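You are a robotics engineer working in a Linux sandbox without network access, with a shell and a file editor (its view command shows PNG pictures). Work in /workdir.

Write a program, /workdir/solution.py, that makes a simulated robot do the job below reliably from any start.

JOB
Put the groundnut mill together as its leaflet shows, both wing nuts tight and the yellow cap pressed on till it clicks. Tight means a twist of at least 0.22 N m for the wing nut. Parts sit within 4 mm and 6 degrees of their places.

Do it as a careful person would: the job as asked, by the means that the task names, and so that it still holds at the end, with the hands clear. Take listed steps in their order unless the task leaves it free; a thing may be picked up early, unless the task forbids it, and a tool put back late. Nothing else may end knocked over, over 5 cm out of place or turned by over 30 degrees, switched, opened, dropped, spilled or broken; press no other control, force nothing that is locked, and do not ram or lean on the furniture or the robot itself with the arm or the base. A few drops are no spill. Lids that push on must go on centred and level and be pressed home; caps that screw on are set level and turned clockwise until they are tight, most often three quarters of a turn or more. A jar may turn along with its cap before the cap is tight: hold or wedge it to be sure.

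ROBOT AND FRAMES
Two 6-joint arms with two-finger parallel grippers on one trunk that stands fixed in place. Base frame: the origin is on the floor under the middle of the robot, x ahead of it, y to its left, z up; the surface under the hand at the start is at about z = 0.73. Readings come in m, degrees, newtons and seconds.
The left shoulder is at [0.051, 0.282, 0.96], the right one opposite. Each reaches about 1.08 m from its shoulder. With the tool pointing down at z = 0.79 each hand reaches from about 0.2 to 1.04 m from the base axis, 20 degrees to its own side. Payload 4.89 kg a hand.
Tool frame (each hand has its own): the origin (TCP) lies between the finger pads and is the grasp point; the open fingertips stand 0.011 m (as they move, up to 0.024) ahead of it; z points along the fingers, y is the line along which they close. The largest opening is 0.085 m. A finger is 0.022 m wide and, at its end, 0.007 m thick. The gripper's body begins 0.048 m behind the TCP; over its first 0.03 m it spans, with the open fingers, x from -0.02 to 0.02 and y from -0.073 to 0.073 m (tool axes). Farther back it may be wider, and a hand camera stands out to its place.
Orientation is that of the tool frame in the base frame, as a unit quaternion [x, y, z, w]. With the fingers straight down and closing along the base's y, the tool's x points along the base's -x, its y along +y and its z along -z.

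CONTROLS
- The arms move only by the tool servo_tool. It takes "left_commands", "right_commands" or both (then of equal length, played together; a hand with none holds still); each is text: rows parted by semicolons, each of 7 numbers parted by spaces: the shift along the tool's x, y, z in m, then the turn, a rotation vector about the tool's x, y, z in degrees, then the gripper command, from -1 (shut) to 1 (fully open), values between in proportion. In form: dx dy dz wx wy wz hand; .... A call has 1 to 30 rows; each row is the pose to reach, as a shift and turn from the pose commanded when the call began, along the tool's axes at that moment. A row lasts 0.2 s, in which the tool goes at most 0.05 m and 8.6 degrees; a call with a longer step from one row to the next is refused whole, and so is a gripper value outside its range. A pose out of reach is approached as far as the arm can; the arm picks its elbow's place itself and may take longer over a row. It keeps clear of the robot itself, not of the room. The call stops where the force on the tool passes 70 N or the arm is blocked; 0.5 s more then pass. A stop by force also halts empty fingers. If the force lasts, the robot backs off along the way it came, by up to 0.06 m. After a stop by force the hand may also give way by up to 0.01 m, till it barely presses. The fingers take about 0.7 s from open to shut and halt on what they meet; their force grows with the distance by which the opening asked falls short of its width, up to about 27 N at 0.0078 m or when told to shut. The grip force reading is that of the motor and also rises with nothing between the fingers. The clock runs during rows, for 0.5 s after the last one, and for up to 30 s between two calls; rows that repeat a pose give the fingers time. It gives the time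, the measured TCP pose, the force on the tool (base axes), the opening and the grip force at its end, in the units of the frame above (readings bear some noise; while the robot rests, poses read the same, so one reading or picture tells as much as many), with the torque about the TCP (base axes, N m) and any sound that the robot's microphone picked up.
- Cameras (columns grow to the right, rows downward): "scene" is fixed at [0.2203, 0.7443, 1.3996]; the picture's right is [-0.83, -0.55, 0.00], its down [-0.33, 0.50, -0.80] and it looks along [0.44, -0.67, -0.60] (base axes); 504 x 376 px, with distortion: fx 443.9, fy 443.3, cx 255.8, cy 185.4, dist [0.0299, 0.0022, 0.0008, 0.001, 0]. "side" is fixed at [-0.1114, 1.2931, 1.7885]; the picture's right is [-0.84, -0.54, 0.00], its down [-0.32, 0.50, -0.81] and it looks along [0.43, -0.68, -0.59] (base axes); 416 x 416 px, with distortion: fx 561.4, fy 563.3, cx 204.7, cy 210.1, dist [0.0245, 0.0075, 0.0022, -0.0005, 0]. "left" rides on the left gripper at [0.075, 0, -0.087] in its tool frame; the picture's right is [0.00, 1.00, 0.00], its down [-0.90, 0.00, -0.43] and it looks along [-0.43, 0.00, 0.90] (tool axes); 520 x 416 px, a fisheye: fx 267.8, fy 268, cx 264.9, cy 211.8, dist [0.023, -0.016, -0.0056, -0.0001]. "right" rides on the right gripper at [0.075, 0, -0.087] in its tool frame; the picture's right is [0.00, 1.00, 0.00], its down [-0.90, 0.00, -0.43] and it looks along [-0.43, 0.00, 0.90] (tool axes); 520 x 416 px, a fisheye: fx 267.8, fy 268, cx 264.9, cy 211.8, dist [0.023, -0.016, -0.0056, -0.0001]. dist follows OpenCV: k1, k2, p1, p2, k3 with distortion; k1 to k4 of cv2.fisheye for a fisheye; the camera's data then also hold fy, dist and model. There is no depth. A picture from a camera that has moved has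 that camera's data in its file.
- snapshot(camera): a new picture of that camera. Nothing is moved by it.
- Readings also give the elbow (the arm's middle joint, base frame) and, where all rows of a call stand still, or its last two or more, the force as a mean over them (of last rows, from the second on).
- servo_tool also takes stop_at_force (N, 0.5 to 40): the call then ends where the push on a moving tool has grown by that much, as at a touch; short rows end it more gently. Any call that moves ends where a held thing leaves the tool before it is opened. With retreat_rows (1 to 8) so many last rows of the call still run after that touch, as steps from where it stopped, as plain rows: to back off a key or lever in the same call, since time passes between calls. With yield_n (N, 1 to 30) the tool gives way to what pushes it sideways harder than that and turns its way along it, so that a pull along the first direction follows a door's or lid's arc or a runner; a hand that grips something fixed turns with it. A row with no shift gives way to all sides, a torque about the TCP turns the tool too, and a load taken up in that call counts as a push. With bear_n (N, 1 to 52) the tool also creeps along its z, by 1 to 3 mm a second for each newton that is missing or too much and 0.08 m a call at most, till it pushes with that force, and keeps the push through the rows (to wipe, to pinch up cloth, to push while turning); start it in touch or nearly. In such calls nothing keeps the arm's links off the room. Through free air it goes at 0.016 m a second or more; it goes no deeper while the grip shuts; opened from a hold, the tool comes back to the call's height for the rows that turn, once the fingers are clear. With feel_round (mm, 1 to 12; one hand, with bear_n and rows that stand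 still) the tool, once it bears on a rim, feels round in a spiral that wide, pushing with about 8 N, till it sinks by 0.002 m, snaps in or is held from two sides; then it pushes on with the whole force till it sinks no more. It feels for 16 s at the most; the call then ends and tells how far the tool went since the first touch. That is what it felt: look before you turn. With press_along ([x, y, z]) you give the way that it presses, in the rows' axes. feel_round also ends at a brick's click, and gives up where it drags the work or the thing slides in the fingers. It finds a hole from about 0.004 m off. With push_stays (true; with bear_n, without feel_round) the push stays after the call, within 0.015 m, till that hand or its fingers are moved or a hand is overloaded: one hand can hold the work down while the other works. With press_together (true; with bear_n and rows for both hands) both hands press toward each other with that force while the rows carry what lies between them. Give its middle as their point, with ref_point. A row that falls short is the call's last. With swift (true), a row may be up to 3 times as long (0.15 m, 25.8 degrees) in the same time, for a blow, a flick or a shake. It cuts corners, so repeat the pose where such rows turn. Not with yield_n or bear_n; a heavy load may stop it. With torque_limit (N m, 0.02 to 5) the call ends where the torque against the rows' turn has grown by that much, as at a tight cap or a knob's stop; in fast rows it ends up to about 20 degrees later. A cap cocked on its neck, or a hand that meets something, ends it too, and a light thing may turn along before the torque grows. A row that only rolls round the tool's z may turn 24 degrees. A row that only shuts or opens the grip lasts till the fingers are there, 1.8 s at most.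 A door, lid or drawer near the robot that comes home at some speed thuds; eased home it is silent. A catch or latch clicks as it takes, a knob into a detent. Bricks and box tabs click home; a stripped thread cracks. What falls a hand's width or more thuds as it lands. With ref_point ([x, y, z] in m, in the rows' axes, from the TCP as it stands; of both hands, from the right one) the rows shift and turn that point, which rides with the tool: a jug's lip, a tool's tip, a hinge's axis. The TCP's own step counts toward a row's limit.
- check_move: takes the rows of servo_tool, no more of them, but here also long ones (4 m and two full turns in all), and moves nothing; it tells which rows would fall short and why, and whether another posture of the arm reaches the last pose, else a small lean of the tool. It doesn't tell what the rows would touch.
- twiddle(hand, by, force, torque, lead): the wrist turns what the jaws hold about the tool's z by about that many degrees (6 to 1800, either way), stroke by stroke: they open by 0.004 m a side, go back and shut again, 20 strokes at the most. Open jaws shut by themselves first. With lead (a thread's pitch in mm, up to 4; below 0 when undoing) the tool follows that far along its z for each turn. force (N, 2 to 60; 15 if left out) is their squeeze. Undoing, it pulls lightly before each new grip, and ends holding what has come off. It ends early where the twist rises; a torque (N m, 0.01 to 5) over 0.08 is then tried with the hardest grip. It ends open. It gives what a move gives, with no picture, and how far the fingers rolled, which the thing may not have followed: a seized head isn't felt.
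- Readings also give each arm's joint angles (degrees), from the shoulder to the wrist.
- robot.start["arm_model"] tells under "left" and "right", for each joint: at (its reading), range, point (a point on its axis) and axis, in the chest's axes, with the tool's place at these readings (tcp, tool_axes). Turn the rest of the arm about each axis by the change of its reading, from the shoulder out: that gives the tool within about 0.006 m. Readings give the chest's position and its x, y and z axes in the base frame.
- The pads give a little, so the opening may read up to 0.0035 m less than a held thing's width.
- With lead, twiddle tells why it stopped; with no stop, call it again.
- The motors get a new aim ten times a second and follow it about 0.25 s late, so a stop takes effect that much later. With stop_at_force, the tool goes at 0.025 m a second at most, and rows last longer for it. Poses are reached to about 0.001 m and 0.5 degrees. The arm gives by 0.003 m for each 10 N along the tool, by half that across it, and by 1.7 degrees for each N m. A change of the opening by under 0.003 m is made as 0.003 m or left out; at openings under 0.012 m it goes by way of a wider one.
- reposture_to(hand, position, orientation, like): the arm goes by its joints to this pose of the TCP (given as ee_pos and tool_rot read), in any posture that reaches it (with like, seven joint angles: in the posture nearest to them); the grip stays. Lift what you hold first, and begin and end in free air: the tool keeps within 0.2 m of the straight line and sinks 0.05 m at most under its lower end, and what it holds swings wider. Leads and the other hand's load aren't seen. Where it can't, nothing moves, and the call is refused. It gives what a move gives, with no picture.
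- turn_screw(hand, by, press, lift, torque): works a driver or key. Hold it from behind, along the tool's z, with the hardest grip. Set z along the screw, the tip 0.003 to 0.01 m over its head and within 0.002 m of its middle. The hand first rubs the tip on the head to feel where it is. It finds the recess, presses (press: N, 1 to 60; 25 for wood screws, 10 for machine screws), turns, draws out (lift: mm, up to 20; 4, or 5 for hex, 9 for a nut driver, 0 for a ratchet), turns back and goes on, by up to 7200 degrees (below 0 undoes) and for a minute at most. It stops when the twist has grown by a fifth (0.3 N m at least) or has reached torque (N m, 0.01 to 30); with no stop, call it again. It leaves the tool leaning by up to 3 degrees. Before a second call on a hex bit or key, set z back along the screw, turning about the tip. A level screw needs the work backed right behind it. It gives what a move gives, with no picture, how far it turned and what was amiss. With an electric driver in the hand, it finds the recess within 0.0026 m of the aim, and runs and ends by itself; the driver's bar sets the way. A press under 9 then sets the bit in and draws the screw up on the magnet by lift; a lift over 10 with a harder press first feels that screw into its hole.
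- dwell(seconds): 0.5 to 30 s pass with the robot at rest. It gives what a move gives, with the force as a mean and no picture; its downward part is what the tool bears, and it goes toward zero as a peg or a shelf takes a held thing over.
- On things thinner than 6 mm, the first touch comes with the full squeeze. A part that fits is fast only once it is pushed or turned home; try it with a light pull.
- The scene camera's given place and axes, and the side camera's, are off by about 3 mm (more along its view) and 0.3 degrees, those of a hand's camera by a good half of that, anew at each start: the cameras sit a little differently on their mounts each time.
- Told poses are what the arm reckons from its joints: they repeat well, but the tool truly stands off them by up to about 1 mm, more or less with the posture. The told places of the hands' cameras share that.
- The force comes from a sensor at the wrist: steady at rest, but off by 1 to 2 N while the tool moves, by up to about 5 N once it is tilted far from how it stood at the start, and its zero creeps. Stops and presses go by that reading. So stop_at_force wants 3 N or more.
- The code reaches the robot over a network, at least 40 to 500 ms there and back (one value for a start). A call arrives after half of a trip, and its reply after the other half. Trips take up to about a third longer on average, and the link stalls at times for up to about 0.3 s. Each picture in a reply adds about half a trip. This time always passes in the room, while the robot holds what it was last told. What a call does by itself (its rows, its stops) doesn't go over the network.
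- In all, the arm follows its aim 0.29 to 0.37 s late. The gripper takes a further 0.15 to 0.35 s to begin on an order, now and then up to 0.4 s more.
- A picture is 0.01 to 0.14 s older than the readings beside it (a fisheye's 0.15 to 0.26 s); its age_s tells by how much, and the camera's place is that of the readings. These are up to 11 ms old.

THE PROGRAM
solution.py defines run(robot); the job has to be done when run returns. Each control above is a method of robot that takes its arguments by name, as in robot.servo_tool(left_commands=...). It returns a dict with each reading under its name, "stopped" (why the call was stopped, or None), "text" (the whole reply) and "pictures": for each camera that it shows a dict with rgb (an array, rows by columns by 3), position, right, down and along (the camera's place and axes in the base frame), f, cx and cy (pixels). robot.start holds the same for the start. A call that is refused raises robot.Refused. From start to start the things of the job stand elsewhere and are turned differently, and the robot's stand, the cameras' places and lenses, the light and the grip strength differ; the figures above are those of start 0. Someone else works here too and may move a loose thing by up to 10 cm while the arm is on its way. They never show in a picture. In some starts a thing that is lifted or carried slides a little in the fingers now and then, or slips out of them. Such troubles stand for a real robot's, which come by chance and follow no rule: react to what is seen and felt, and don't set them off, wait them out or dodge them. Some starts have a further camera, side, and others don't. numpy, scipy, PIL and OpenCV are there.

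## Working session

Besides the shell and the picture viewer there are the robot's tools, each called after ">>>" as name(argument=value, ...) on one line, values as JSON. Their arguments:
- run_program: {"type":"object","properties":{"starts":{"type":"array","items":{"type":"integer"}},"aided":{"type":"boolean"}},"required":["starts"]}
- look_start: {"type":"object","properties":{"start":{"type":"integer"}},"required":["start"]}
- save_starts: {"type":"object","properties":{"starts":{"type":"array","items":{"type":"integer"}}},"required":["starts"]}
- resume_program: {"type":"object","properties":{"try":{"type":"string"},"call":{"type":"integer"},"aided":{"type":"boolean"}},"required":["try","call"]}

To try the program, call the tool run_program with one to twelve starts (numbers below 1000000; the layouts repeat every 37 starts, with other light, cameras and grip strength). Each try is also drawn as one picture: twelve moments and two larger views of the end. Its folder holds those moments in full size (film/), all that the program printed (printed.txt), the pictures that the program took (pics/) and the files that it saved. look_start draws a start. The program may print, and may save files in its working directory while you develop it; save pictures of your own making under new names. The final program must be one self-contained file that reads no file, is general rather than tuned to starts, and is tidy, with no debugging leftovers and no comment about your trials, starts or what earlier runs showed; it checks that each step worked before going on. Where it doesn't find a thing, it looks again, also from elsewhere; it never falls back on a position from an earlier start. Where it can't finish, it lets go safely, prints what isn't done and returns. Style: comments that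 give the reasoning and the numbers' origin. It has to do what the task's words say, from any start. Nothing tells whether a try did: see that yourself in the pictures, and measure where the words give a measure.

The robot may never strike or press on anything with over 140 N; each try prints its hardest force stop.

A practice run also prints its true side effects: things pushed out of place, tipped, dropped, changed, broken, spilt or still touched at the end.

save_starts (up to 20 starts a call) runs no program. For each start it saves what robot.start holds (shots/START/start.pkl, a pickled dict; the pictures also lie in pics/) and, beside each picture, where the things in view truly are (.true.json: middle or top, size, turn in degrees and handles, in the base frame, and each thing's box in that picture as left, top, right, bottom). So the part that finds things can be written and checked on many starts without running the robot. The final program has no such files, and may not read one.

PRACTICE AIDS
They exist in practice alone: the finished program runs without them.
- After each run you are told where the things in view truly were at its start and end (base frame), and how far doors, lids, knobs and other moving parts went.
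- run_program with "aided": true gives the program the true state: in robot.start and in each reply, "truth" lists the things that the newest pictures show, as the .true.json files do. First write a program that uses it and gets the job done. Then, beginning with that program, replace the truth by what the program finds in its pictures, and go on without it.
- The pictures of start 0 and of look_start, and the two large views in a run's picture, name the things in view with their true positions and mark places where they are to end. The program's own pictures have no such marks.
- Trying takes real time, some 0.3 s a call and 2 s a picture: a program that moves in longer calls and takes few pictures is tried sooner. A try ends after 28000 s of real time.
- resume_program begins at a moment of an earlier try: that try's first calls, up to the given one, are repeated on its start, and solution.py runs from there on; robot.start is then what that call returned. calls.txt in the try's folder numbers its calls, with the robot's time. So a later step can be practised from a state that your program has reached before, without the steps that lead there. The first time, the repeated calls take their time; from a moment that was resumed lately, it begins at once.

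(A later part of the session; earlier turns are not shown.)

```bash
cd /workdir; cat src/i_job.py
```

```text
# ----------------------------------------------------------------------------------------- the job

# Where the hands look over the table from: x, y, yaw and pitch. At this height they clear all that stands on it.
# At a yaw near 150 the camera is on the hand's far side and sees behind the mill.
STATIONS = {'left': [(0.64, 0.50, 0, 0), (0.78, 0.48, 0, 15), (0.72, 0.38, 80, 0), (0.80, 0.24, 150, 0), (0.76, 0.20, 0, 15),
                     (0.72, 0.14, -80, 0), (0.62, 0.18, 0, 0)],
            'right': [(0.64, -0.12, 0, 0), (0.78, -0.15, 0, 15), (0.71, -0.01, 80, 0), (0.70, -0.13, -80, 0), (0.755, -0.11, -140, 0)]}
STATION_HEIGHT = 1.05
LARGEST_FIRST = [PLATE, BRIDGE, HOPPER, PAN, BURR, CRANK, WORM, SPINDLE, BUSH, CAP, NUT, SPACER]
PITCH = 0.0013  # of the posts' thread
WINGS_FREE = 0.048  # an opening at which the fingers pass round a wing nut
NUDGE = np.array((0.0004, 0.0004, 0.5))  # along x and y, and about z: about the play of a bar on the posts
CAP_HOME = 0.2318  # the cap's top over the table, once it has clicked
TIGHT_NUT = 0.34  # N m; the task asks for 0.22, and the wrist's reading is good to about 0.04


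class Job:
    def __init__(self, robot):
        self.arms = [Arm(robot, 'left'), Arm(robot, 'right')]
        self.done = 0  # how many of the seats are finished
        self.mill, self.loose, self.holder = [], [], []  # the mill begins with its base
        self.surfaces = np.empty((0, 3))  # of all other things
        self.area = None  # where the parts lay at first, which is certain to be table
        self.first_look = [], []  # the views and the parts of the first survey
        self.mirages, self.hemmed_in = [], []
        self.active = self.studied_by = self.taken_from = None
        self.seat_in_doubt = False
        self.surveys = self.setbacks = self.detours = 0
        self.random = np.random.default_rng(0)

    @property
    def parts(self):
        return self.mill + self.loose + self.holder

    @property
    def seat(self):
        return SEATS[self.done]

    def mounted(self, kind):
        return next(p for p in self.mill if p.kind is kind)

    def relief(self, *without, also=(), scatter=0.004):
        """All that stands on the table. Stereo points are sparse and scatter, so they are widened."""
        surfaces = [self.surfaces + scatter * way for way in (X, -X, Y, -Y)]
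        return Relief(*surfaces, *[p.skin for p in self.parts if p not in without], *also)

    def future_mill(self, until=len(SEATS)):
        return [apply(self.mill[0].pose @ shift(seat.x, 0, seat.z), seat.kind.skin) for seat in SEATS[self.done:until]]

    def park(self, arm):
        pose = shift(*WAITING * (1, arm.side, 1)) @ DOWN
        if length((arm.pose - pose)[:3, 3]) > 0.01:
            arm.travel(pose, self.relief())

    def use(self, arm):
        """Only one arm works at a time; the other waits out of its way."""
        if arm is not self.active:
            self.park(next(other for other in self.arms if other is not arm))
            self.active = arm

    def arm_for(self, point):
        """The working arm, unless the other one reaches the point better."""
        return max(self.arms, key=lambda arm: min(arm.spare(shift(*point) @ DOWN), 0.02) + 0.005 * (arm is self.active))

    # Seeing

    def survey(self):
        """Looks over the table with both hands, each time from other places. The views come in pairs, for stereo."""
        views, relief = [], self.relief()
        offset = self.random.uniform(-0.03, 0.03, 2) * (self.surveys > 0)
        for arm in sorted(self.arms, key=lambda a: a is not self.active):
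            self.use(arm)
            for x, y, yaw, pitch in STATIONS[arm.name]:
                pose = shift(*offset + (x, y), STATION_HEIGHT) @ turn(UP, yaw) @ turn(Y, -pitch) @ DOWN
                arm.travel(pose, relief)
                views.append(arm.look())
                arm.follow([shift(x=0.04) @ pose], BRISK)
                views.append(arm.look())
            if not self.surveys:
                calibrate([view for view in views if view.arm is arm])
        self.surveys += 1
        note('survey', views=views)  #dbg
        self.take_stock(views)

    def take_stock(self, views):
        """Finds the mill, the loose parts and everything else on the table."""
        surfaces, views = without_strays(map_surfaces(views)), views[::2]
        self.find_mill(views, surfaces)
        self.find_loose(views, surfaces)
        # The parts' models are more exact than the stereo points on them, which scatter by some millimetres.
        near_parts = Relief(*[p.skin for p in self.parts], *self.future_mill()).height(surfaces, ROOMY)
        self.surfaces = without_strays(surfaces[(near_parts < TABLE + 0.001) | (surfaces[:, 2] > near_parts + 0.03)])
        if self.area is None and len(self.loose) > len(SEATS) / 2:
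            self.area = Delaunay([p.middle[:2] for p in self.parts])
            self.first_look = views, [Part(p.kind, p.pose) for p in self.parts]
            for part in self.loose:
                part.studied = is_upright(part)  # as it was laid out
        if self.area is None:
            raise Retry('the parts are not to be seen')
        self.hemmed_in = list(filter(self.will_be_hemmed_in, neighbours(self.mill[0], self.loose)))
        self.studied_by = None
        note('found', job=self)  #dbg

    def find_mill(self, views, surfaces):
        if self.mill and self.refit_mill(best_views(self.mill[0], views, 4), 0.003):
            return
        found = find_parts([BASE], views, [], surfaces)
        if not found:
            raise Retry('the base is not to be seen')
        if not self.mill:
            self.mill = found
        else:
            self.move_mill(min((found[0].pose @ turn(UP, a) for a in (0, 180)), key=lambda T: angle_between(T, self.mill[0].pose)))

    def find_loose(self, views, surfaces):
        for view, part in itertools.product(views, self.mill[1:]):
            view.screen(part)
        kept = [part for part in self.loose if is_still_there(part, views, self.parts)]
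        missing = collections.Counter(seat.kind for seat in SEATS[len(self.mill) - 1:]) - collections.Counter(p.kind for p in kept)
        found = find_parts(sorted(missing.elements(), key=LARGEST_FIRST.index), views, self.mill + self.holder + kept, surfaces,
                           self.area is not None, [part for part in self.loose if part not in kept], self.doubt)
        self.loose = kept + found
        for cap in (part for part in self.loose if part.kind is CAP and self.area is not None):
            cap.pose = right_way_up(cap, views)
        self.holder = [find_holder(p, views)[1] for p in found if p.kind is SPINDLE and is_upright(p)] or self.holder

    def doubt(self, part):
        """What speaks against a match: that it has been tried in vain, or that its colour was there from the start,
        unless it can be a part that was overlooked then."""
        def refutations(match):
            return sum(m.kind is match.kind and length(m.middle - match.middle) < 0.01 for m in self.mirages)

        views, parts = self.first_look
        one_missed = sum(p.kind is part.kind and not refutations(p) for p in parts) < sum(seat.kind is part.kind for seat in SEATS)
        overlooked = one_missed and (is_upright(part) or part.kind is SPACER)
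        colour = colour_share(part, best_views(part, views, 4), neighbours(part, parts, 0.15))
        return 0.1 * refutations(part) + 0.6 * (not overlooked) * max(0, colour - 0.25)

    def refute(self, part, why='is not where it was'):
        self.loose.remove(part)
        self.mirages.append(part)
        return Retry(f'the {part.kind.name} {why}')

    def will_be_hemmed_in(self, part):
        """Whether there will be no good grip on a part when its turn comes, because the mill has grown in the way."""
        its_turn = max(k for k, seat in enumerate(SEATS) if seat.kind is part.kind)
        relief = self.relief(*self.loose, also=self.future_mill(its_turn))
        return not any(grip.cost < 5 for grip in find_grips(self.arms, part, relief, grip_poses(part)))

    def move_mill(self, base_pose):
        move = base_pose @ inverse(self.mill[0].pose)
        for part in self.mill:
            part.pose = move @ part.pose

    def refit_mill(self, views, play):
        base = Part(BASE, self.mill[0].pose)
        support = fit(base, views, (play, play, 0, 0, 0, 400 * play), self.mill[1:])
        note('mill', part=base, views=views, support=support, before=self.mill[0].pose)  #dbg
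        if support > SEEN:
            self.move_mill(base.pose)
        return support > SEEN

    def refit(self, part, views, play, frame=None):
        """Fits a known part anew, and returns whether the views show it. A hexagon that may be far off is tried at three turns."""
        yaws = (0, 20, -20) if part.kind.period == 60 and play[5] > 1 and is_standing(part) else (0,)
        support, seen = best_fit([Part(part.kind, part.pose @ turn(UP, a)) for a in yaws], views, play, neighbours(part, self.parts), frame)
        note('refit', part=seen, views=views, support=support, before=part.pose)  #dbg
        if not is_shown(seen, views, support):
            return False
        part.pose = right_way_up(seen, views) if part.kind is CAP else seen.pose
        return True

    def look_round(self, arm, point):
        """Two views from opposite sides of a point, so that what the camera's mount is off by cancels out."""
        self.use(arm)
        way, relief = np.copysign(1, arm.posture(arm.pose)[2]), self.relief()
        pose = arm.drawn_in(point, 85 * way)
        swept = np.vstack([apply(pose @ turn(UP, a), hand_points(OPEN)[::5]) for a in range(0, 360, 20)])
        arm.travel(arm.drawn_in(pose[:3, 3] + max(0, relief.lift(swept, ROOMY) + 0.012) * UP, 85 * way), relief)
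        views = [arm.look()]
        arm.roll(180 * way)
        return views + [arm.look()]

    def study_mill(self, arm):
        """Measures the mill with the arm that is to work on it: each arm has its own small errors."""
        top = max(p.skin[:, 2].max() for p in self.mill)
        views = self.look_round(arm, np.r_[self.mill[0].pose[:2, 3], top + 0.045])
        self.studied_by = None
        if not self.refit_mill(views, 0.002):
            raise Retry('the base is not where it was')
        # The bush, the spindle and the cap have play; the latest of them marks the axis and hides the one before.
        for guide in [p for p in self.mill if p.kind in (BUSH, SPINDLE, CAP)][-1:]:
            self.refit(guide, views, (0.0007, 0.0007, 0, 0, 0, guide.kind.period / 60))
        self.studied_by = arm
        return views

    def study_toppled(self, part):
        views = self.look_round(self.arm_for(part.middle + 0.1 * UP), part.middle + 0.07 * UP)
        support, seen = best_look_alike(part, views, neighbours(part, self.parts))
        note('toppled', part=seen, views=views, support=support, before=part.pose)  #dbg
        if not is_shown(seen, views, support):
            raise self.refute(part)
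        part.pose, part.studied = raised(seen.pose, max(0, TABLE - seen.skin[:, 2].min())), True
        if part.kind is CAP:
            part.pose = right_way_up(part, views)

    def check_load(self, arm, view):
        """Measures how the part is held. It can slide along the pads, swing between them and spin about its own axis."""
        held, kind = arm.held, arm.load.kind
        frame = shift(*apply(arm.pose, (fingertip(arm.opening) - 0.005) * UP))
        across, along = arm.pose[:3, 1], held.pose[:3, 2]
        frame[:3, :3] = np.column_stack([unit(np.cross(across, along)), across, np.cross(unit(np.cross(across, along)), across)])
        play = np.array((0.001, 0.0003, 0.001, 1.5 if kind is HOPPER else 0.15, 1.0, 0.7 * (kind.period > 0 and kind is not SPINDLE)))
        slid = Part(kind, held.pose)
        support, wide_support = fit(held, [view], play, self.mill, frame, wide=False), fit(slid, [view], 3.5 * play, self.mill, frame)
        note('load', part=slid if wide_support > support + 0.08 else held, views=[view], support=support, before=arm.held.pose, arm=arm, why='%.2f' % wide_support)  #dbg
        # A wide search gains up to 0.07 by chance.
        if wide_support > support + 0.08:
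            support, held = wide_support, slid
        if support < 0.45 and not is_shown(held, [view], support):
            raise Retry(f'the {kind.name} has shifted in the fingers')
        arm.load.pose = inverse(arm.pose) @ held.pose

    def check_base(self, view, held):
        """Makes sure that the mill has not been moved meanwhile; the load may hide much of it."""
        base = Part(BASE, self.mill[0].pose)
        support = fit(base, [view], (0.001, 0.001, 0, 0, 0, 0.3), [*self.mill[1:], held])
        note('target', part=base, views=[view], support=support, before=self.mill[0].pose)  #dbg
        if support < 0.7 * SEEN or length(base.middle - self.mill[0].middle) > 0.0045:
            raise Retry('the base is not where it was')

    def find_on_mill(self, views, near):
        """The part that the views show in the present seat or caught above it, or None.

        Without a pose to start near, each of its turns is tried.
        """
        seat = self.seat
        pose, others = self.seat_pose(seat, near), self.mill[:self.done + 1]
        yaws = range(0, seat.kind.period, 20) if near is None and seat.kind in (NUT, CRANK) else (0,)

        def best(rises, tilt):
            tries = [Part(seat.kind, raised(pose, rise) @ turn(UP, yaw)) for yaw in yaws for rise in rises]
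            play = 0.0007, 0.0007, 0.0015, tilt, tilt, 6 * (seat.kind.period > 0)
            support, part = max(((fit(p, views, play, others, p.pose), p) for p in tries), key=lambda f: f[0])
            note('seated', part=part, views=views, support=support, before=pose, colour=float(colour_share(part, views)))  #dbg
            return support * is_shown(part, views, support), part

        support, part = best((0, -THREAD / 2, -THREAD) if near is None and seat.kind is NUT else (0,), 0)
        if support < 0.42:
            caught = best([*np.subtract(seat.entries, seat.z), *np.arange(0.008, seat.entries[0] - seat.z, 0.008)], 3)
            if caught[0] > max(support, SEEN) + 0.1:
                support, part = caught
        return part if support else None

    def check_seat(self, arm, near=None):
        """Returns whether the present seat's part is on the mill. If it is caught above its seat it counts as loose."""
        part = self.find_on_mill(self.study_mill(arm), near)
        del self.mill[self.done + 1:]
        self.seat_in_doubt = False
        if part is None:
            return False
        if part.pose[2, 3] > TABLE + self.seat.z + 0.004:
            self.loose.append(part)
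        else:
            rise = part.pose[2, 3] - TABLE - self.seat.z if part.kind is NUT else 0
            self.mill.append(Part(part.kind, raised(self.seat_pose(self.seat, part.pose), rise)))
        return True
< truncated lines 270-404 >
... if near is None:
            return pose
        off = yaw_of(near) - yaw_of(pose)
        period = 60 if seat.kind is CRANK else 0 if seat.kind is NUT else seat.kind.period
        return pose @ turn(UP, off - wrap(off, period) if period else off)

    def seating_plan(self, part, seat):
        # The crank goes on along the bridge, as the leaflet shows it.
        step = 180 if seat.kind is CRANK else 15 if seat.kind is NUT else seat.kind.period or 15
        goals = [self.seat_pose(seat) @ turn(UP, yaw) for yaw in range(0, 360, step)]
        return plan_seating(self.grips(part), seat, goals, self.relief(part))

    def is_on_both_posts(self, arm):
        """An eye that is about 1 mm off stays on its post's tip and swings the bar between the pads, with too little force
        to feel; but the camera sees it. The bar goes on in two stages, because from 5 degrees on the other eye wedges."""
        for depth, most in ((0.004, 1.6), (0.007, 3.0)):
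            if arm.foot > POST_TOP - depth + 0.0015:
                arm.touch(arm.foot - POST_TOP + depth, force=9)
            self.check_load(arm, arm.look())
            if lean(arm.held.pose) > most:
                return False
        return arm.foot < POST_TOP - 0.004

    def lower(self, arm, seat, goal, rise):
        """Lowers the held part by touch, and returns whether it got well past all its entries."""
        end, low_enough = seat.z + (rise if rise > 0.0015 else -0.004), seat.z + rise + 0.003
        through, is_bar = max(low_enough, seat.entries[-1] - 0.02), seat.kind in BARS
        # Each leg begins by making up for what the last one strayed.
        for z in [*[entry + 0.004 for entry in seat.entries[1:]], POST_TOP - 0.004 if is_bar else end]:
            if arm.bring([raised(goal, z - seat.z)], CREEP, stop_at_force=4):
                break
        if is_bar and not self.is_on_both_posts(arm):
            return False
        twists = [15, -30, 45] if seat.kind in ON_HEXAGON else [] if is_bar else [0]
        for _ in range(8):
            note('lowered', foot=arm.foot, through=low_enough, arm=arm)  #dbg
            start = arm.foot
            if start < low_enough:
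                return True
            if start > through and not is_bar:
                arm.press(8, 3, feel_round=4)
            if arm.foot > end + 0.001:
                arm.touch(arm.foot - end, force=4 if arm.foot > through and not is_bar else 8)
            if arm.foot > start - 0.003:
                if not twists or arm.foot < through:
                    break
                arm.lift(0.003)
                arm.swing(arm.held.pose, twists.pop(0))
                arm.touch(arm.foot - end)
        note('lowered', foot=arm.foot, through=through, arm=arm)  #dbg
        return arm.foot < through

    def draw_off(self, arm, step, foot):
        """Lifts a part that did not go in, and returns whether it came free.

        A bar's eye locks on its post if it is pulled while it presses sideways or is cocked. So the hand first
        gives way by the step, then levels the bar about its upper end.
        """
        held = arm.held.pose
        place = shift(*held[:3, 3] + (*step[:2], 0)) @ turn(UP, step[2])
        eased, level = place @ shift(*-held[:3, 3]) @ held, place @ turn(UP, yaw_of(held))
        rises = POSTS[1] * np.sin(np.radians(lean(held))), foot - arm.foot
        return not arm.bring([eased, eased, raised(level, min(rises)), raised(level, rises[1])], CREEP, stop_at_force=12)

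    def insert(self, seat, plan):
        arm, above = plan.grip.arm, seat.entries[0] + 0.008 - seat.z
        arm.travel(raised(self.seat_pose(seat, plan.goal), above) @ inverse(arm.load.pose), self.relief())
        self.seat_in_doubt = True
        nudge = np.zeros(3)
        for attempt in range(8 if seat.kind in BARS else 4):
            view = arm.look()
            self.check_load(arm, view)
            if seat.kind is not HOPPER:  # which hides all that is under it
                self.check_base(view, arm.held)
            # A part that has swung far between the pads is taken anew, or the hand would stand otherwise than planned.
            if attempt and angle_between(arm.load.pose, plan.grip.held.pose) > 12:
                break
            goal = shift(*nudge[:2]) @ self.seat_pose(seat, plan.goal) @ turn(UP, nudge[2])
            arm.settle(raised(goal, above) @ inverse(arm.load.pose))
            free = arm.level_push
            if self.lower(arm, seat, goal, plan.rise):
                return
            # The chamfers push the part the way that it has to go; 1.5 N and 0.1 N m are clear signs.
            step = np.clip((arm.level_push - free) / (1.5, 1.5, 0.1), -1, 1) * NUDGE
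            nudge += step + self.random.uniform(-0.5, 0.5, 3) * NUDGE * (attempt > 1)
            note('nudge', why=f'{step / NUDGE} {nudge * (1000, 1000, 1)}')  #dbg
            if not self.draw_off(arm, step, seat.z + above):
                break
        raise Retry(f'the {seat.kind.name} does not go in')

    def fill(self, seat):
        """One move toward filling the seat: puts its part in, or brings that where it can be taken from."""
        def urgency(part):
            others = [p for p in self.loose if p.kind is not part.kind]
            return (part.pose[2, 3] < TABLE + seat.z + 0.004 or length(part.middle[:2] - self.seat_pose(seat)[:2, 3]) > 0.02,
                    not any(burdens(part, p) for p in neighbours(part, others, 0.15)),
                    min([1, *[p.distance(part.skin).min() for p in others]]))

        candidates = sorted((p for p in self.loose if p.kind is seat.kind), key=urgency)
        if not candidates:
            self.seat_in_doubt = True
            raise Retry(f'the {seat.kind.name} is not to be seen')
        for part in candidates:
            plan = self.take(part, lambda p: self.seating_plan(p, seat), for_mill=True)
            if plan:
                break
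        else:
            self.detours += 1
            if self.detours % 4 == 0:
                raise Retry(f'there is no way to put the {seat.kind.name} in')
            if not any(self.stage(part) for part in candidates):
                self.make_room(candidates[0])
            return
        arm = plan.grip.arm
        self.insert(seat, plan)
        if seat.kind is CRANK:
            self.align_crank(arm, arm.held)
        part = self.let_go(arm, plan.grip.opening)
        if seat.kind in ON_HEXAGON:
            spindle = self.mounted(SPINDLE)
            spindle.pose = spindle.pose @ turn(UP, wrap(yaw_of(part.pose) - yaw_of(spindle.pose), 60))
        self.mill.append(Part(seat.kind, self.seat_pose(seat, part.pose)))
        if not self.check_seat(arm, part.pose):
            raise Retry(f'the {seat.kind.name} is not in its seat')

    def askew(self, crank):
        return wrap(yaw_of(crank.pose) - yaw_of(self.mill[0].pose), 180)

    def align_crank(self, arm, crank):
        """Turns the gripped crank along the bridge. The spindle follows with 8 degrees of play, which a swing to both sides evens out."""
        arm.swing(crank.pose, *np.subtract((7, -7, 0), self.askew(crank)))

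    def check_crank(self):
        """The crank spins freely, so a brush can have turned it since it was put on. The fingers still reach its hub past the cap."""
        crank = self.mounted(CRANK)
        for _ in range(3):
            views = self.study_mill(self.active)
            tries = [Part(CRANK, crank.pose @ turn(UP, yaw)) for yaw in range(0, 360, 20)]
            support, seen = best_fit(tries, views, (0.0007, 0.0007, 0.0015, 0, 0, 6), neighbours(crank, self.mill), crank.pose)
            note('crank', part=seen, views=views, support=support, before=crank.pose, zero=float(self.askew(seen)))  #dbg
            if not is_shown(seen, views, support):
                break
            crank.pose = crank.pose @ turn(UP, yaw_of(seen.pose) - yaw_of(crank.pose))
            if abs(self.askew(crank)) < 3:
                return
            plan = plan_seating(self.grips(crank), SEATS[-2], [crank.pose @ turn(UP, -self.askew(crank))], self.relief(crank))
            if plan is None:
                break
            grip, arm = plan.grip, plan.grip.arm
            self.use(arm)
            arm.travel(raised(grip.pose, grip.hover), self.relief(), grip.opening)
            self.close_on(arm, grip.pose, CRANK, grip.width)
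            self.align_crank(arm, crank)
            arm.set_fingers(grip.opening)
            arm.lift(grip.hover)
            crank.pose = plan.goal
        raise Retry('the crank does not stand along the bridge')

    def tighten(self, nut):
        """Runs a wing nut down in half turns, then tightens it in small steps against the wrist's reading.

        At the edge of its reach the hand leans by a few degrees; the pads then rock on the nut like a universal joint.
        """
        hold, seated = HOLDS[NUT], TABLE + self.seat.z - THREAD
        arm = self.arm_for(nut.middle + 0.04 * UP)
        if arm is not self.studied_by:
            self.study_mill(arm)
        poses = [raised(nut.pose, 0.015) @ grip_pose((0, 0, hold.height), yaw, 0, hold.width) for yaw in hold.yaws]
        over = arm.leaned(max(poses, key=lambda p: (arm.posture(p)[2] < 160, arm.posture(p)[2])), fingertip(hold.width) - 0.003)
        if over is None:
            raise Retry('the wing nut is out of reach')
        arm.travel(over, self.relief(), round(hold.width + 2 * hold.gap, 3))
        self.seat_in_doubt = True
        self.close_on(arm, raised(over, 0.012 * np.sin(np.radians(lean(over))) - 0.015), NUT, hold.width)
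        turned, zero, lowest = 0.0, arm.twist, arm.pose[2, 3] + seated - nut.pose[2, 3] + 0.0005

        def regrip():
            """Half a turn back the wings stand as before."""
            arm.set_fingers(WINGS_FREE)
            arm.roll(-180, sink=arm.pose[2, 3] - lowest if turned > 500 else 0.0)
            arm.set_fingers(0.0)
            if abs(arm.opening - hold.width) > 0.004:
                arm.set_fingers(WINGS_FREE)
                raise Retry('the fingers lost the wing nut')

        # It is pressed lightly until the thread has caught, and turned more slowly toward the end.
        while turned < 3600:
            before = arm.posture(arm.pose)[2]
            if before < -15:
                regrip()
                continue
            stroke, pressing = min(180, before + 160), {'bear_n': 4} if turned < 500 else {}
            stopped = arm.roll(stroke, 22 if turned < 1500 else 9, PITCH * stroke / 360, torque_limit=0.12, **pressing)
            turned += before - arm.posture(arm.pose)[2]
            note('stroke', arm=arm, turned=turned, zero=zero)  #dbg
            if stopped and abs(arm.twist - zero) > 0.08:
                break
        for _ in range(60):
            if abs(arm.twist - zero) > TIGHT_NUT:
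                break
            if arm.posture(arm.pose)[2] < -MOST_ROLL + 4:
                regrip()
            arm.roll(3)
        tight = abs(arm.twist - zero) > TIGHT_NUT
        note('tight', arm=arm, zero=float(arm.twist - zero), turned=turned)  #dbg
        arm.set_fingers(WINGS_FREE)
        arm.lift(0.03)
        if not tight:
            raise Retry('the wing nut does not get tight')
        if not self.check_seat(arm) or self.mill[-1].pose[2, 3] > seated + 0.004:
            self.seat_in_doubt = True
            raise Retry('the wing nut is not down on the bridge')

    def press_cap(self, cap):
        """Presses the cap home with the shut fingertips; its catch takes about 14 N."""
        arm = self.active
        tips = cap.pose[:3, 3] + (CAP.height + 0.008) * UP
        over = arm.aimed(tips + fingertip(0) * UP, np.copysign(90, arm.posture(arm.pose)[2]))
        if arm.spare(over) < 0:
            # A leaning hand presses with its nearer finger, whose middle lies 5 mm off its own.
            over = arm.leaned(shift(*0.005 * arm.posture(over)[0]) @ over, fingertip(0))
        if over is None:
            raise Retry('the cap is out of reach')
        arm.travel(over, self.relief(), 0.0)
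        arm.touch(0.018)
        for force in (24, 34):
            arm.press(force, 10)
            top = apply(arm.pose, fingertip(0) * UP)[2] - TABLE
            note('pressed', arm=arm, clicked=arm.snapped, top=top)  #dbg
            if arm.snapped:
                break
        arm.lift(0.04)
        if not arm.snapped and abs(top - CAP_HOME) > 0.0015:
            self.seat_in_doubt = True
            raise Retry('the cap has not clicked')

    def advance(self):
        if len(self.mill) > self.done + 1:
            if self.seat.kind is NUT:
                self.tighten(self.mill[-1])
            elif self.seat.kind is CAP:
                self.press_cap(self.mill[-1])
                self.check_crank()
            self.done += 1
            self.setbacks = self.detours = 0
        # Once the pan has left its place there is room for what has to come out from behind the mill.
        elif self.done < 2 or not any(self.stage(part) for part in self.hemmed_in if part in self.loose):
            for arm in self.arms:
                arm.snapped = False
            self.fill(self.seat)

    def recover(self):
        """Frees the hands, and has a new look at the seat or at everything."""
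        for arm in self.arms:
            if arm.load:
                self.put_back(arm)
        if self.seat_in_doubt:
            arm = self.arm_for(self.seat_pose(self.seat)[:3, 3] + 0.05 * UP)
            try:
                if self.check_seat(arm):
                    return
            except Retry:
                self.survey()
                self.check_seat(arm)
                return
        self.survey()

    def run(self):
        step = self.survey
        step = resumed(self, step)  #dbg
        for _ in range(100):
            try:
                checkpoint(self, step)  #dbg
                step()
                if self.done == len(SEATS):
                    return
                step = self.advance
            except Retry as trouble:
                print(f'Trying again: {trouble}.')
                note('retry', why=str(trouble))  #dbg
                self.setbacks += 1
                if self.setbacks > 7:
                    raise GiveUp(trouble)
                step = self.recover
        raise GiveUp('it takes too many moves')

    def finish(self):
        """Puts down what a hand still holds, and takes both hands out of the way."""
        for arm in sorted(self.arms, key=lambda a: a is not self.active):
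            with contextlib.suppress(Retry):
                if arm.load:
                    self.put_back(arm)
            with contextlib.suppress(Retry):
                self.park(arm)


def run(robot):
    job = Job(robot)
    try:
        job.run()
        print('The mill is together.')
    except GiveUp as why:
        print(f'Not done, because {why}. Still to mount:', ', '.join(seat.kind.name for seat in SEATS[job.done:]))
    finally:
        job.finish()
```

```bash
cd /workdir; sed -n 268,408p src/i_job.py
```

```text
            self.mill.append(Part(part.kind, raised(self.seat_pose(self.seat, part.pose), rise)))
        return True

    # Handling

    def grips(self, part, rough=False):
        """Grips on a part. The working arm is preferred; after setbacks chance has a say, so that they do not repeat."""
        if any(burdens(other, part) for other in neighbours(part, self.loose, 0.15)):
            return []
        grips = find_grips(self.arms, part, self.relief(part), grip_poses(part, rough))
        if rough and not grips:
            grips = self.tight_grips(part, part)
        return [grip._replace(cost=grip.cost + 0.7 * (grip.arm is not self.active) + self.setbacks * self.random.random() / 2) for grip in grips]

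    def tight_grips(self, part, *without):
        """The last resort: grips with little to spare, to which the hand has to feel its way down."""
        return find_grips(self.arms, part, self.relief(*without, scatter=0), [*grip_poses(part), *end_grip_poses(part)])

    def take(self, part, planner, for_mill=False):
        """Plans, looks at the part from just over the grip, plans again if it lies otherwise, and takes it.

        Returns the plan, or None if there is none.
        """
        if not part.studied and (part.kind is CAP or not is_standing(part)):
            self.study_toppled(part)
        for _ in range(6):
            plan = planner(part)
            if plan is None:
                return None
            grip, arm = plan.grip, plan.grip.arm
            note('plan', plan=plan, part=part)  #dbg
            if for_mill and self.studied_by is not arm:
                self.study_mill(arm)
                continue
            self.use(arm)
            arm.travel(raised(grip.pose, grip.hover), self.relief(), grip.opening)
            before, middle = part.pose, part.middle
            if not self.refit(part, [arm.look()], (0.002, 0.002, 0, 0, 0, rest_play(part, 0.002)[5]), rest_frame(part)):
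                raise self.refute(part)
            # The spindle's flats are hard to see; the width of the grip will tell how they stand.
            if length(part.middle - middle) < 0.003 and angle_between(part.pose, before) < (22 if part.kind is SPINDLE else 3.5):
                break
        else:
            raise self.refute(part)
        if part.kind is SPINDLE and is_upright(part):
            part.pose = shift(*part.middle - middle) @ before
        pose = part.pose @ inverse(before) @ grip.pose
        self.close_on(arm, pose, part.kind, grip.width)
        self.loose.remove(part)
        if part.skin[:, 2].min() < TABLE + 2 * BOARD:
            self.taken_from = pose @ grip.held.pose
        arm.load = Part(part.kind, inverse(arm.pose) @ pose @ grip.held.pose)
        arm.load.pose[1, 3] = grip.held.pose[1, 3]  # the fingers centre it between them
        if part.kind is SPINDLE and arm.opening > 0.014:  # 13.2 mm across its flats, 15.2 across its corners
            arm.load.pose = arm.load.pose @ turn(UP, 30)
        return plan

    def close_on(self, arm, pose, kind, width):
        """From over the pose down to it, and shuts the fingers."""
        opening = arm.asked
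        arm.settle(raised(pose, arm.pose[2, 3] - pose[2, 3]))
        if arm.follow([pose], SLOW, stop_at_force=5) and arm.pose[2, 3] > pose[2, 3] + 0.003:
            raise Retry(f'the fingers came down on something at the {kind.name}')
        arm.set_fingers(0.0)
        if abs(arm.opening - width) > 0.004 or arm.opening < 0.0015:
            arm.set_fingers(opening)
            raise Retry(f'the fingers did not get the {kind.name}')

    def let_go(self, arm, opening=None):
        """Opens the fingers and lifts them clear. Returns the part, at the pose at which it was let go."""
        part, arm.load = arm.held, None
        arm.set_fingers(opening or min(round(arm.opening + 0.014, 3), OPEN))
        arm.lift(0.025)
        return part

    def put_down(self, arm, goal, **guard):
        arm.travel(raised(goal, 0.02) @ inverse(arm.load.pose), self.relief(), **guard)
        arm.touch(0.035)
        part = self.let_go(arm)
        if lean(part.pose) < 12:
            part.pose = shift(*goal[:3, 3]) @ turn(UP, heading(goal[:3, 0]))
        self.loose.append(part)
        return part

    def put_back(self, arm):
        """Returns the load to where it was taken from, by touch; if it hangs on something, it is left there."""
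        try:
            self.put_down(arm, self.taken_from, stop_at_force=12)
        except Retry:
            self.seat_in_doubt = True
            if arm.load:
                arm.touch(arm.foot + 0.01, SLOW)
                self.let_go(arm)
            raise

    def stage(self, part, keep_free=()):
        """Moves a part to a free spot within easy reach, and returns whether it could. The spindle stays in its holder."""
        def planner(part):
            reserved = self.relief(part, also=[*keep_free, *self.future_mill()])
            return plan_staging(self.grips(part, rough=part.kind not in BARS), part, self.relief(part), reserved, self.area)

        plan = None if part.kind is SPINDLE and is_upright(part) else self.take(part, planner)
        if plan and lean(self.put_down(plan.grip.arm, plan.goal).pose) > 0.1:
            self.survey()
        return plan is not None or part.kind in BARS and self.drag(part)

    def drag(self, bar):
        """Slides a bar that cannot be taken at its hub, and returns whether it could. It is too heavy to be lifted by an eye."""
        plan = self.take(bar, lambda part: plan_dragging(self.grips(part, rough=True), part, self.relief(part), self.area))
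        if plan:
            plan.grip.arm.bring([raised(plan.goal, 0.001)], SLOW, stop_at_force=12)
            self.loose.append(self.let_go(plan.grip.arm))
        return plan is not None

    def make_room(self, part):
        """Moves the neighbour that keeps the hands from a part."""
        def blame(other):
            frees = bool(find_grips(self.arms, part, self.relief(part, other), grip_poses(part)))
            return not burdens(other, part), not frees, part.distance(other.skin).min()

        if self.tight_grips(part, *self.loose):
            for other in sorted(neighbours(part, self.loose, 0.18), key=blame):
                if self.stage(other, [part.skin + 0.05 * way for way in (X, -X, Y, -Y)]):
                    return
        raise self.refute(part, 'cannot be taken')

    # Assembling

    def seat_pose(self, seat, near=None):
        """The seat's pose; with near, at that one of its turns which is nearest to that pose."""
        pose = self.mill[0].pose @ shift(seat.x, 0, seat.z)
        if seat.kind in (SPINDLE, *ON_HEXAGON, CAP):
            guide = self.mounted(BUSH if seat.kind is SPINDLE else SPINDLE).pose
            pose[:2, 3] = guide[:2, 3]
            if seat.kind is not SPINDLE:
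                pose = pose @ turn(UP, wrap(yaw_of(guide) - yaw_of(pose), 60))
        if near is None:
            return pose
        off = yaw_of(near) - yaw_of(pose)
        period = 60 if seat.kind is CRANK else 0 if seat.kind is NUT else seat.kind.period
        return pose @ turn(UP, off - wrap(off, period) if period else off)
```

```bash
cd /workdir; cat src/h_plan.py
```

```text
# ---------------------------------------------------------------------------------- grips and seats

EVERY_WAY = range(0, 360, 15)
PITCHES = (0, 15, -15, 30, -30, 45, -45)

# How a standing part is taken. height: of the pads' lowest corner over the part's foot. yaws: at 0 the fingers
# close along the part's y. gap: room beside each open finger. aside: the grip's distance from the upright axis at x.
Hold = collections.namedtuple('Hold', 'height width yaws gap aside pitches x', defaults=(EVERY_WAY, 0.006, 0.0, PITCHES, 0.0))
HOLDS = {
    PAN: Hold(0.015, 0.047, gap=0.0055),  # too wide for the hand: by its inner tube
    BUSH: Hold(0.027, 0.031),
    SPINDLE: Hold(0.153, 0.013, range(30, 360, 60), gap=0.007),  # on two flats
    BURR: Hold(0.0025, 0.0575),
    WORM: Hold(0.024, 0.024),
    SPACER: Hold(0.046, 0.018),
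    PLATE: Hold(0.002, 0.071, (0, 15, -15, 30, -30, 180, 165, -165, 150, -150)),
    HOPPER: Hold(0.047, 0.004, gap=0.007, aside=0.043, pitches=(30, -30, 38, -38, 45, -45)),  # too wide: by its rim
    BRIDGE: Hold(0.002, 0.032, (0, 180)),
    NUT: Hold(0.0035, 0.0164, (0, 180), gap=0.007),  # its wings stand out at both sides of the pads
    CRANK: Hold(0.009, 0.0256, (90, -90)),  # closing across its arm, the pads would let it swing down
    CAP: Hold(0.003, 0.0223),
}
# Good for moving a part, but not for putting it in its seat: the nut by its wing tips, the crank by its knob, a bar by an eye.
ROUGH_HOLDS = {NUT: [Hold(height, 0.039, (90, -90)) for height in (0.008, 0.0135)],  # the higher one clears the base
               CRANK: [Hold(0.028, 0.021, (60, 90, 120, -60, -90, -120), x=0.0855)],
               **dict.fromkeys((PLATE, BRIDGE), [Hold(0.002, 0.0256, (0, 30, -30, 180, 150, -150), x=x) for x in POSTS])}

# Where a part that has toppled is taken: points on it, the width there, and whether the fingers have to close along its x.
TOPPLED = {
    BUSH: ([(0, 0, 0.030)], 0.031, False),
    SPINDLE: ([(0, 0, 0.082), (0, 0, 0.092), (0, 0, 0.104)], 0.014, False),  # round its centre of mass, or it swings down
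    WORM: ([(0, 0, 0.022)], 0.024, False),
    SPACER: ([(0, 0, 0.034), (0, 0, 0.048)], 0.018, False),
    HOPPER: ([(0, 0, 0.004)], 0.033, False),
    NUT: ([(0, 0, 0.012)], 0.039, True),
    CRANK: ([(0.0855, 0, 0.035)], 0.021, True),
    CAP: ([(0, 0, 0.009)], 0.0223, False),
}

# The leaflet's order. x: along the base. z: of the part's foot over the table.
# entries: the heights of its foot at which it has to find a post, a hole or a hexagon on the way down.
Seat = collections.namedtuple('Seat', 'kind x z entries')
POST_TOP, SPINDLE_TOP, SMALL_HEX, BIG_HEX = 0.187, 0.2225, 0.212, 0.194
THREAD = 0.0075  # how far over the bridge a wing nut comes to rest on its thread
SEATS = [Seat(BUSH, 0, 0.019, (0.044,)),
         Seat(PAN, 0, 0.014, (0.055, 0.044)),
         Seat(SPINDLE, 0, 0.021, (0.055,)),
         Seat(BURR, 0, 0.061, (SPINDLE_TOP, BIG_HEX)),
         Seat(WORM, 0, 0.076, (SPINDLE_TOP, BIG_HEX)),
         *[Seat(SPACER, x, 0.014, (POST_TOP,)) for x in POSTS],
         Seat(PLATE, 0, 0.078, (SPINDLE_TOP, POST_TOP)),
         Seat(HOPPER, 0, 0.081, (SPINDLE_TOP, 0.116, 0.090)),
         *[Seat(SPACER, x, 0.090, (POST_TOP,)) for x in POSTS],
         Seat(BRIDGE, 0, 0.155, (SPINDLE_TOP, BIG_HEX, POST_TOP)),
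         *[Seat(NUT, x, 0.167 + THREAD, (POST_TOP,)) for x in POSTS],
         Seat(CRANK, 0, 0.194, (SPINDLE_TOP, SMALL_HEX)),
         Seat(CAP, 0, 0.216, (SPINDLE_TOP,))]
BARS, ON_HEXAGON = (PLATE, BRIDGE), (BURR, WORM, CRANK)

# pose: of the TCP. held: the part, with its pose in the tool frame. hover: how far over the pose the hand takes its last look.
Grip = collections.namedtuple('Grip', 'cost arm pose held width opening hover')
# goal: the pose of the part, which the fingers let go of when it is still rise above that.
Plan = collections.namedtuple('Plan', 'cost grip goal rise')


def grip_pose(point, yaw, pitch, width, aside=0.0):
    """The TCP with the pads' lowest corner at the point's height, and most of the pads over the point."""
    sine, cosine = np.sin(np.radians(abs(pitch))), np.cos(np.radians(pitch))
    front = shift(np.sign(pitch) * PAD * (cosine - 1 + abs(pitch) / 45), aside, PAD * sine)
    return shift(*point) @ turn(UP, yaw) @ front @ turn(Y, -pitch) @ DOWN @ shift(z=-fingertip(width))


def swung(point, degrees):
    """The turn about the upright through a point, as when fingers that close askew turn a part straight."""
    return shift(*point) @ turn(UP, degrees) @ inverse(shift(*point))


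def is_upright(part):
    return part.pose[2, 2] > 0.97


def is_upside_down(part):
    return part.pose[2, 2] < -0.97


def grip_poses(part, rough=True):
    """Yields the TCP's pose, the part's pose once it is gripped, the width and the gap of each way to take a part."""
    kind = part.kind
    if is_upright(part) or kind is HOPPER and not is_standing(part):
        for hold in [HOLDS[kind], *ROUGH_HOLDS.get(kind, []) * rough]:
            for yaw, pitch, aside in itertools.product(hold.yaws, hold.pitches, {hold.aside, -hold.aside}):
                yield part.pose @ grip_pose((hold.x, 0, hold.height), yaw, pitch, hold.width, aside), part.pose, hold.width, hold.gap
        # Fingers that close askew on a wing nut turn it straight.
        for askew, yaw, pitch in itertools.product((20, -20, 40, -40) * (rough and kind is NUT), (0, 180), PITCHES):
            pose, hold = part.pose @ turn(UP, askew), HOLDS[NUT]
            yield pose @ grip_pose((0, 0, hold.height), yaw, pitch, hold.width), pose, hold.width, hold.gap + abs(askew) / 10000
    elif kind in TOPPLED and (rough or kind not in (NUT, CRANK, CAP)):
        points, width, along_x = TOPPLED[kind]
        floor = max(TABLE, part.skin[:, 2].min())
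        rolls = kind in (BUSH, WORM, SPACER, CAP) and not is_standing(part)
        # A spacer goes on either end up; the spindle is taken to face the fingers with two flats.
        poses = {SPACER: [part.pose, end_for_end(part)], SPINDLE: [part.pose @ turn(UP, heading(part.pose[2]) + 30)]}
        for pose in poses.get(kind, [part.pose]):
            first = heading(pose[:3, 0]) + 90 if along_x else heading(pose[:3, 2])
            yaws = EVERY_WAY if is_standing(part) and not along_x else (first, first + 180)
            for (x, y, z), yaw, pitch in itertools.product(apply(pose, points), yaws, (*PITCHES, 38, -38, 55, -55)):
                point = x, y, max(z - 0.010, floor + 0.002)
                tool = grip_pose(point, yaw, pitch, width)
                # With the camera under the hand, the righted spindle would hide its own foot from it.
                if rough or kind is not SPINDLE or tool[2, 0] > 0:
                    yield tool, pose, width, 0.007
                for swing in (swung(point, 30), swung(point, -30)) * (rough and rolls):
                    yield swing @ tool, swing @ pose, width, 0.016
        for yaw, pitch in itertools.product((90, -90) * (rough and rolls), PITCHES):
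            by_its_ends = grip_pose(part.middle - 0.006 * UP, heading(part.pose[:3, 2]) + yaw, pitch, kind.height)
            yield by_its_ends, part.pose, kind.height, 0.007


def end_grip_poses(part):
    """Like grip_poses, for a spacer or worm that has rolled in between other things: many tries near its two ends."""
    if part.kind in (SPACER, WORM) and not is_standing(part):
        width, tries = TOPPLED[part.kind][1], np.random.default_rng(0).uniform(-1, 1, (400, 4)) * (0.003, 0.003, 30, 25)
        for pose, yaw, (along, aside, askew, pitch) in itertools.product((part.pose, end_for_end(part)), (0, 180), tries):
            point = *apply(pose, (part.kind.height - 0.004 + along) * UP)[:2], TABLE + 0.004
            move = shift(*aside * np.cross(pose[:3, 2], UP)) @ swung(point, askew)
            yield move @ grip_pose(point, heading(pose[:3, 2]) + yaw, pitch, width), move @ pose, width, 0.007


def strain(arm, pose, relief):
    """A cost for the arm's posture: tilted or nearly stretched, it is less exact. None if it is out of reach or in the way."""
    spare = arm.spare(pose)
    if spare < 0 or relief.lift(arm.limbs(pose), SNUG) > 0:
        return None
    return (180 - lean(pose)) / 15 + max(0, 1 - spare / 0.03) + max(0, abs(arm.posture(pose)[2]) - 120) / 100


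def crowding(points, relief):
    """A cost for how near things are to the points; None if they touch."""
    return next((cost for margin, cost in ((ROOMY, 0.0), (SNUG, 0.8), (TIGHT, 2.5)) if relief.lift(points, margin) < -0.0005), None)


def find_grips(arms, part, relief, poses):
    """Those of the ways to take a part that an arm can come down to among the things in the relief."""
    own, grips = Relief(part.skin), []
    for pose, part_pose, width, gap in poses:
        opening = min(round(width + 2 * gap, 3), OPEN)
        points = apply(pose, hand_points(opening))
        crowded = crowding(points, relief)
        if crowded is None or own.lift(points, TIGHT / 2) > 0:
            continue
        crowded += 20 * (1 - abs(part_pose[:3, 2] @ part.pose[:3, 2]))  # a part that is turned straight may push something
        hover = np.clip(own.lift(points, ROOMY) + 0.02, 0.035, 0.07)
        highest = raised(pose, max(hover, relief.lift(points, ROOMY) + 0.012))
        for arm in arms:
            cost = strain(arm, pose, relief)
            if cost is not None and arm.spare(highest) >= 0:
                grips.append(Grip(cost + crowded, arm, pose, Part(part.kind, inverse(pose) @ part_pose), width, opening, hover))
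    return grips


def burdens(part, other):
    """Whether a part stands or leans on another one."""
    points = part.skin
    under = other.distance(points[:, None] * (1, 1, 0) + np.outer(TABLE + np.arange(0.003, 0.04, 0.006), UP)) < 0.001
    return other is not part and bool((under & (points[:, 2:] > TABLE + np.arange(0.003, 0.04, 0.006))).any()) and \
        part.middle[2] > other.middle[2]


def first_with_a_way(plans, relief, above):
    """The cheapest plan for which there is a way from the grip to above the goal."""
    for plan in sorted(plans, key=lambda p: p.cost)[:25]:
        grip = plan.grip
        if grip.arm.route(grip.pose, raised(plan.goal, above) @ inverse(grip.held.pose), relief, carried(grip.width, grip.held), low=True):
            return plan
    return None


def plan_seating(grips, seat, goals, relief):
    """The best of the grips, and of the goals (the seat at each of its turns), for putting a part in its seat.

    Where the hand would meet the spindle or a post it lets go early, once the part is 20 mm past its last entry,
    and the part slides the rest of the way.
    """
    most_rise, above = max(0.0, seat.entries[-1] - 0.02 - seat.z), seat.entries[0] + 0.008 - seat.z
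    judged, plans = {}, []

    def judge(grip, pose):
        points = apply(pose, hand_points(grip.opening))
        rise, roomy = (max(0.0, relief.lift(points, margin) + 0.0008) for margin in (TIGHT, SNUG))
        if rise > most_rise + 0.0015 or grip.arm.spare(raised(pose, above)) < 0:
            return None, 0
        rise += 0.003 * (rise > 0.0015)
        cost = strain(grip.arm, raised(pose, rise), relief)
        unseen = relief.lift(apply(raised(pose, above), SIGHT), SNUG) > 0
        return cost if cost is None else cost + (roomy > rise + 0.002) + 3 * unseen + 10 * rise + 600 * max(0, rise - 0.066), rise

    for grip, goal in itertools.product(grips, goals):
        pose = goal @ inverse(grip.held.pose)
        key = grip.arm.name, grip.opening, *np.round(pose[:3].ravel(), 3)
        if key not in judged:
            judged[key] = judge(grip, pose)
        cost, rise = judged[key]
        if cost is not None:
            rolled = abs(grip.arm.posture(pose)[2] - grip.arm.posture(grip.pose)[2])
            # A bar that is gripped askew cocks both ways when a post's tip swings it, and then does not find the post.
            askew = grip.held.pose[1, 0] ** 2 * (seat.kind in BARS)
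            # From below, the camera sees too little of the hopper's spout to place it.
            from_below = seat.kind is HOPPER and pose[2, 0] < 0
            plans.append(Plan(grip.cost + cost + rolled / 400 + 14 * askew + 2.5 * from_below, grip, goal, rise))
    return first_with_a_way(plans, relief, above)


def can_tip(grip):
    """Whether the hand leans enough to turn a part by a right angle; it can lean by 63 degrees the other way."""
    return lean(grip.pose) < 153


def stances(part, grip):
    """Yields the turns at which a gripped part may be put down, each with the way in which it then lies (0 if it stands).

    A toppled part is turned upright about the line between the pads, or as far as the wrist allows. Or it is laid down
    again, its top toward the robot, so that a hand that leans outward can take it. The spindle cannot stand at all.
    """
    pose = grip.pose @ grip.held.pose
    pose[:3, 3] = 0
    axis = grip.pose[:3, 1] if is_standing(part) else unit(np.cross(pose[:3, 2], UP))
    turns = {min(lean(pose), most) for most in (180, 105, 90)} if part.kind is not SPINDLE else ()
    if is_upside_down(part):
        turns = (90, -90, 105, -105) if can_tip(grip) else (0,)
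    yield from ((turn(UP, yaw) @ turn(axis, righted) @ pose, 0) for righted in turns for yaw in range(0, 360, 45))
    if not is_standing(part):
        yield from ((turn(UP, way - heading(pose[:3, 2])) @ pose, way) for way in (125, 150, 210, 235))


def plan_dragging(grips, part, relief, area):
    """The best plan for sliding a bar over the table, away from what lies against it."""
    def overlap(points):
        return (relief.height(points, 0) > points[:, 2] + 0.001).sum()

    def can_follow(grip, step):
        poses = [shift(*share * step) @ grip.pose for share in (0.33, 0.67, 1)]
        return all(None not in (strain(grip.arm, pose, relief), crowding(apply(pose, hand_points(grip.opening)), relief)) for pose in poses)

    plans, skin, grips = [], part.skin, sorted(grips, key=lambda g: g.cost)
    for way, distance in itertools.product(range(0, 360, 15), (0.03, 0.06)):
        step = distance * turn(UP, way)[:3, 0]
        crowded = crowding(skin + step + 0.001 * UP, relief)
        if crowded is not None and all(overlap(skin + share * step) <= overlap(skin) for share in np.arange(0.1, 1, 0.1)):
            grip = next((grip for grip in grips if can_follow(grip, step)), None)
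            outside = area.find_simplex((part.middle + step)[:2]) < 0
            if grip:
                plans.append(Plan(grip.cost + 2 * crowded + 10 * distance + 3 * outside, grip, shift(*step) @ part.pose, 0.0))
    return min(plans, key=lambda plan: plan.cost, default=None)


def plan_staging(grips, part, relief, reserved, area):
    """The best plan for putting a part on a free spot in the area, well within reach.

    reserved is the relief with all that the spot has to keep clear of.
    """
    kind, spots = part.kind, grid((0.45, -0.3, TABLE), (0.9, 0.55, TABLE), 0.015).reshape(-1, 3)
    spots = spots[length((spots - part.middle)[:, :2]) > 0.03 * is_standing(part)]
    free = reserved.CELL * ndimage.distance_transform_edt(reserved.height_map(TIGHT) < TABLE + 0.001)
    wanted = length(kind.high[:2] - kind.low[:2]) / 2 + 0.04

    @functools.cache
    def best_spots(arm, way):
        """A lying part needs room along its length, and beyond its top for the leaning hand."""
        along = np.linspace(-kind.height / 2, max(kind.height / 2, 0.06), 9) if way else [0]
        covered = [spots + step * turn(UP, way)[:3, 0] for step in along]
        room = np.min([free[reserved.cells(points)] for points in covered], axis=0)
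        inside = np.flatnonzero(np.all([area.find_simplex(points[:, :2]) >= 0 for points in covered], axis=0))
        far = np.maximum(length((spots - arm.shoulder)[:, :2]) - 0.78, 0)
        costs = 60 * np.maximum(wanted - room, 0) + 40 * far + 2 * length(spots - part.middle)
        return [(costs[k], spots[k]) for k in inside[np.argsort(costs[inside])[:40:10]]]

    plans = []
    for grip in sorted(grips, key=lambda g: (is_upside_down(part) and not can_tip(g), g.cost))[:80]:
        arm, body = grip.arm, carried(grip.opening, grip.held)
        for turned, way in stances(part, grip):
            # Fingertips that reach past a small part have to let it fall the last few millimetres.
            rest = rested(kind, turned)
            fall = max(0, TABLE - apply(rest @ inverse(grip.held.pose), body)[:, 2].min())
            for spot_cost, spot in best_spots(arm, way) * int(fall < 0.008):
                goal = shift(*spot[:2]) @ rest
                tool = raised(goal, fall) @ inverse(grip.held.pose)
                cost = strain(arm, tool, relief)
                crowded = None if cost is None else crowding(apply(raised(tool, 0.001), body), reserved)
                if crowded is not None:
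                    cost += spot_cost + crowded + 500 * fall + lean(goal) / 8 + abs(arm.posture(tool)[2] - arm.posture(grip.pose)[2]) / 400
                    plans.append(Plan(grip.cost + cost, grip, goal, 0.0))
        # A toppled part is best stood upright at once, which takes one of the dearer, leaning grips.
        if len(plans) > (150 if is_upright(part) else 1000):
            break
    return first_with_a_way(plans, relief, 0.02)
```

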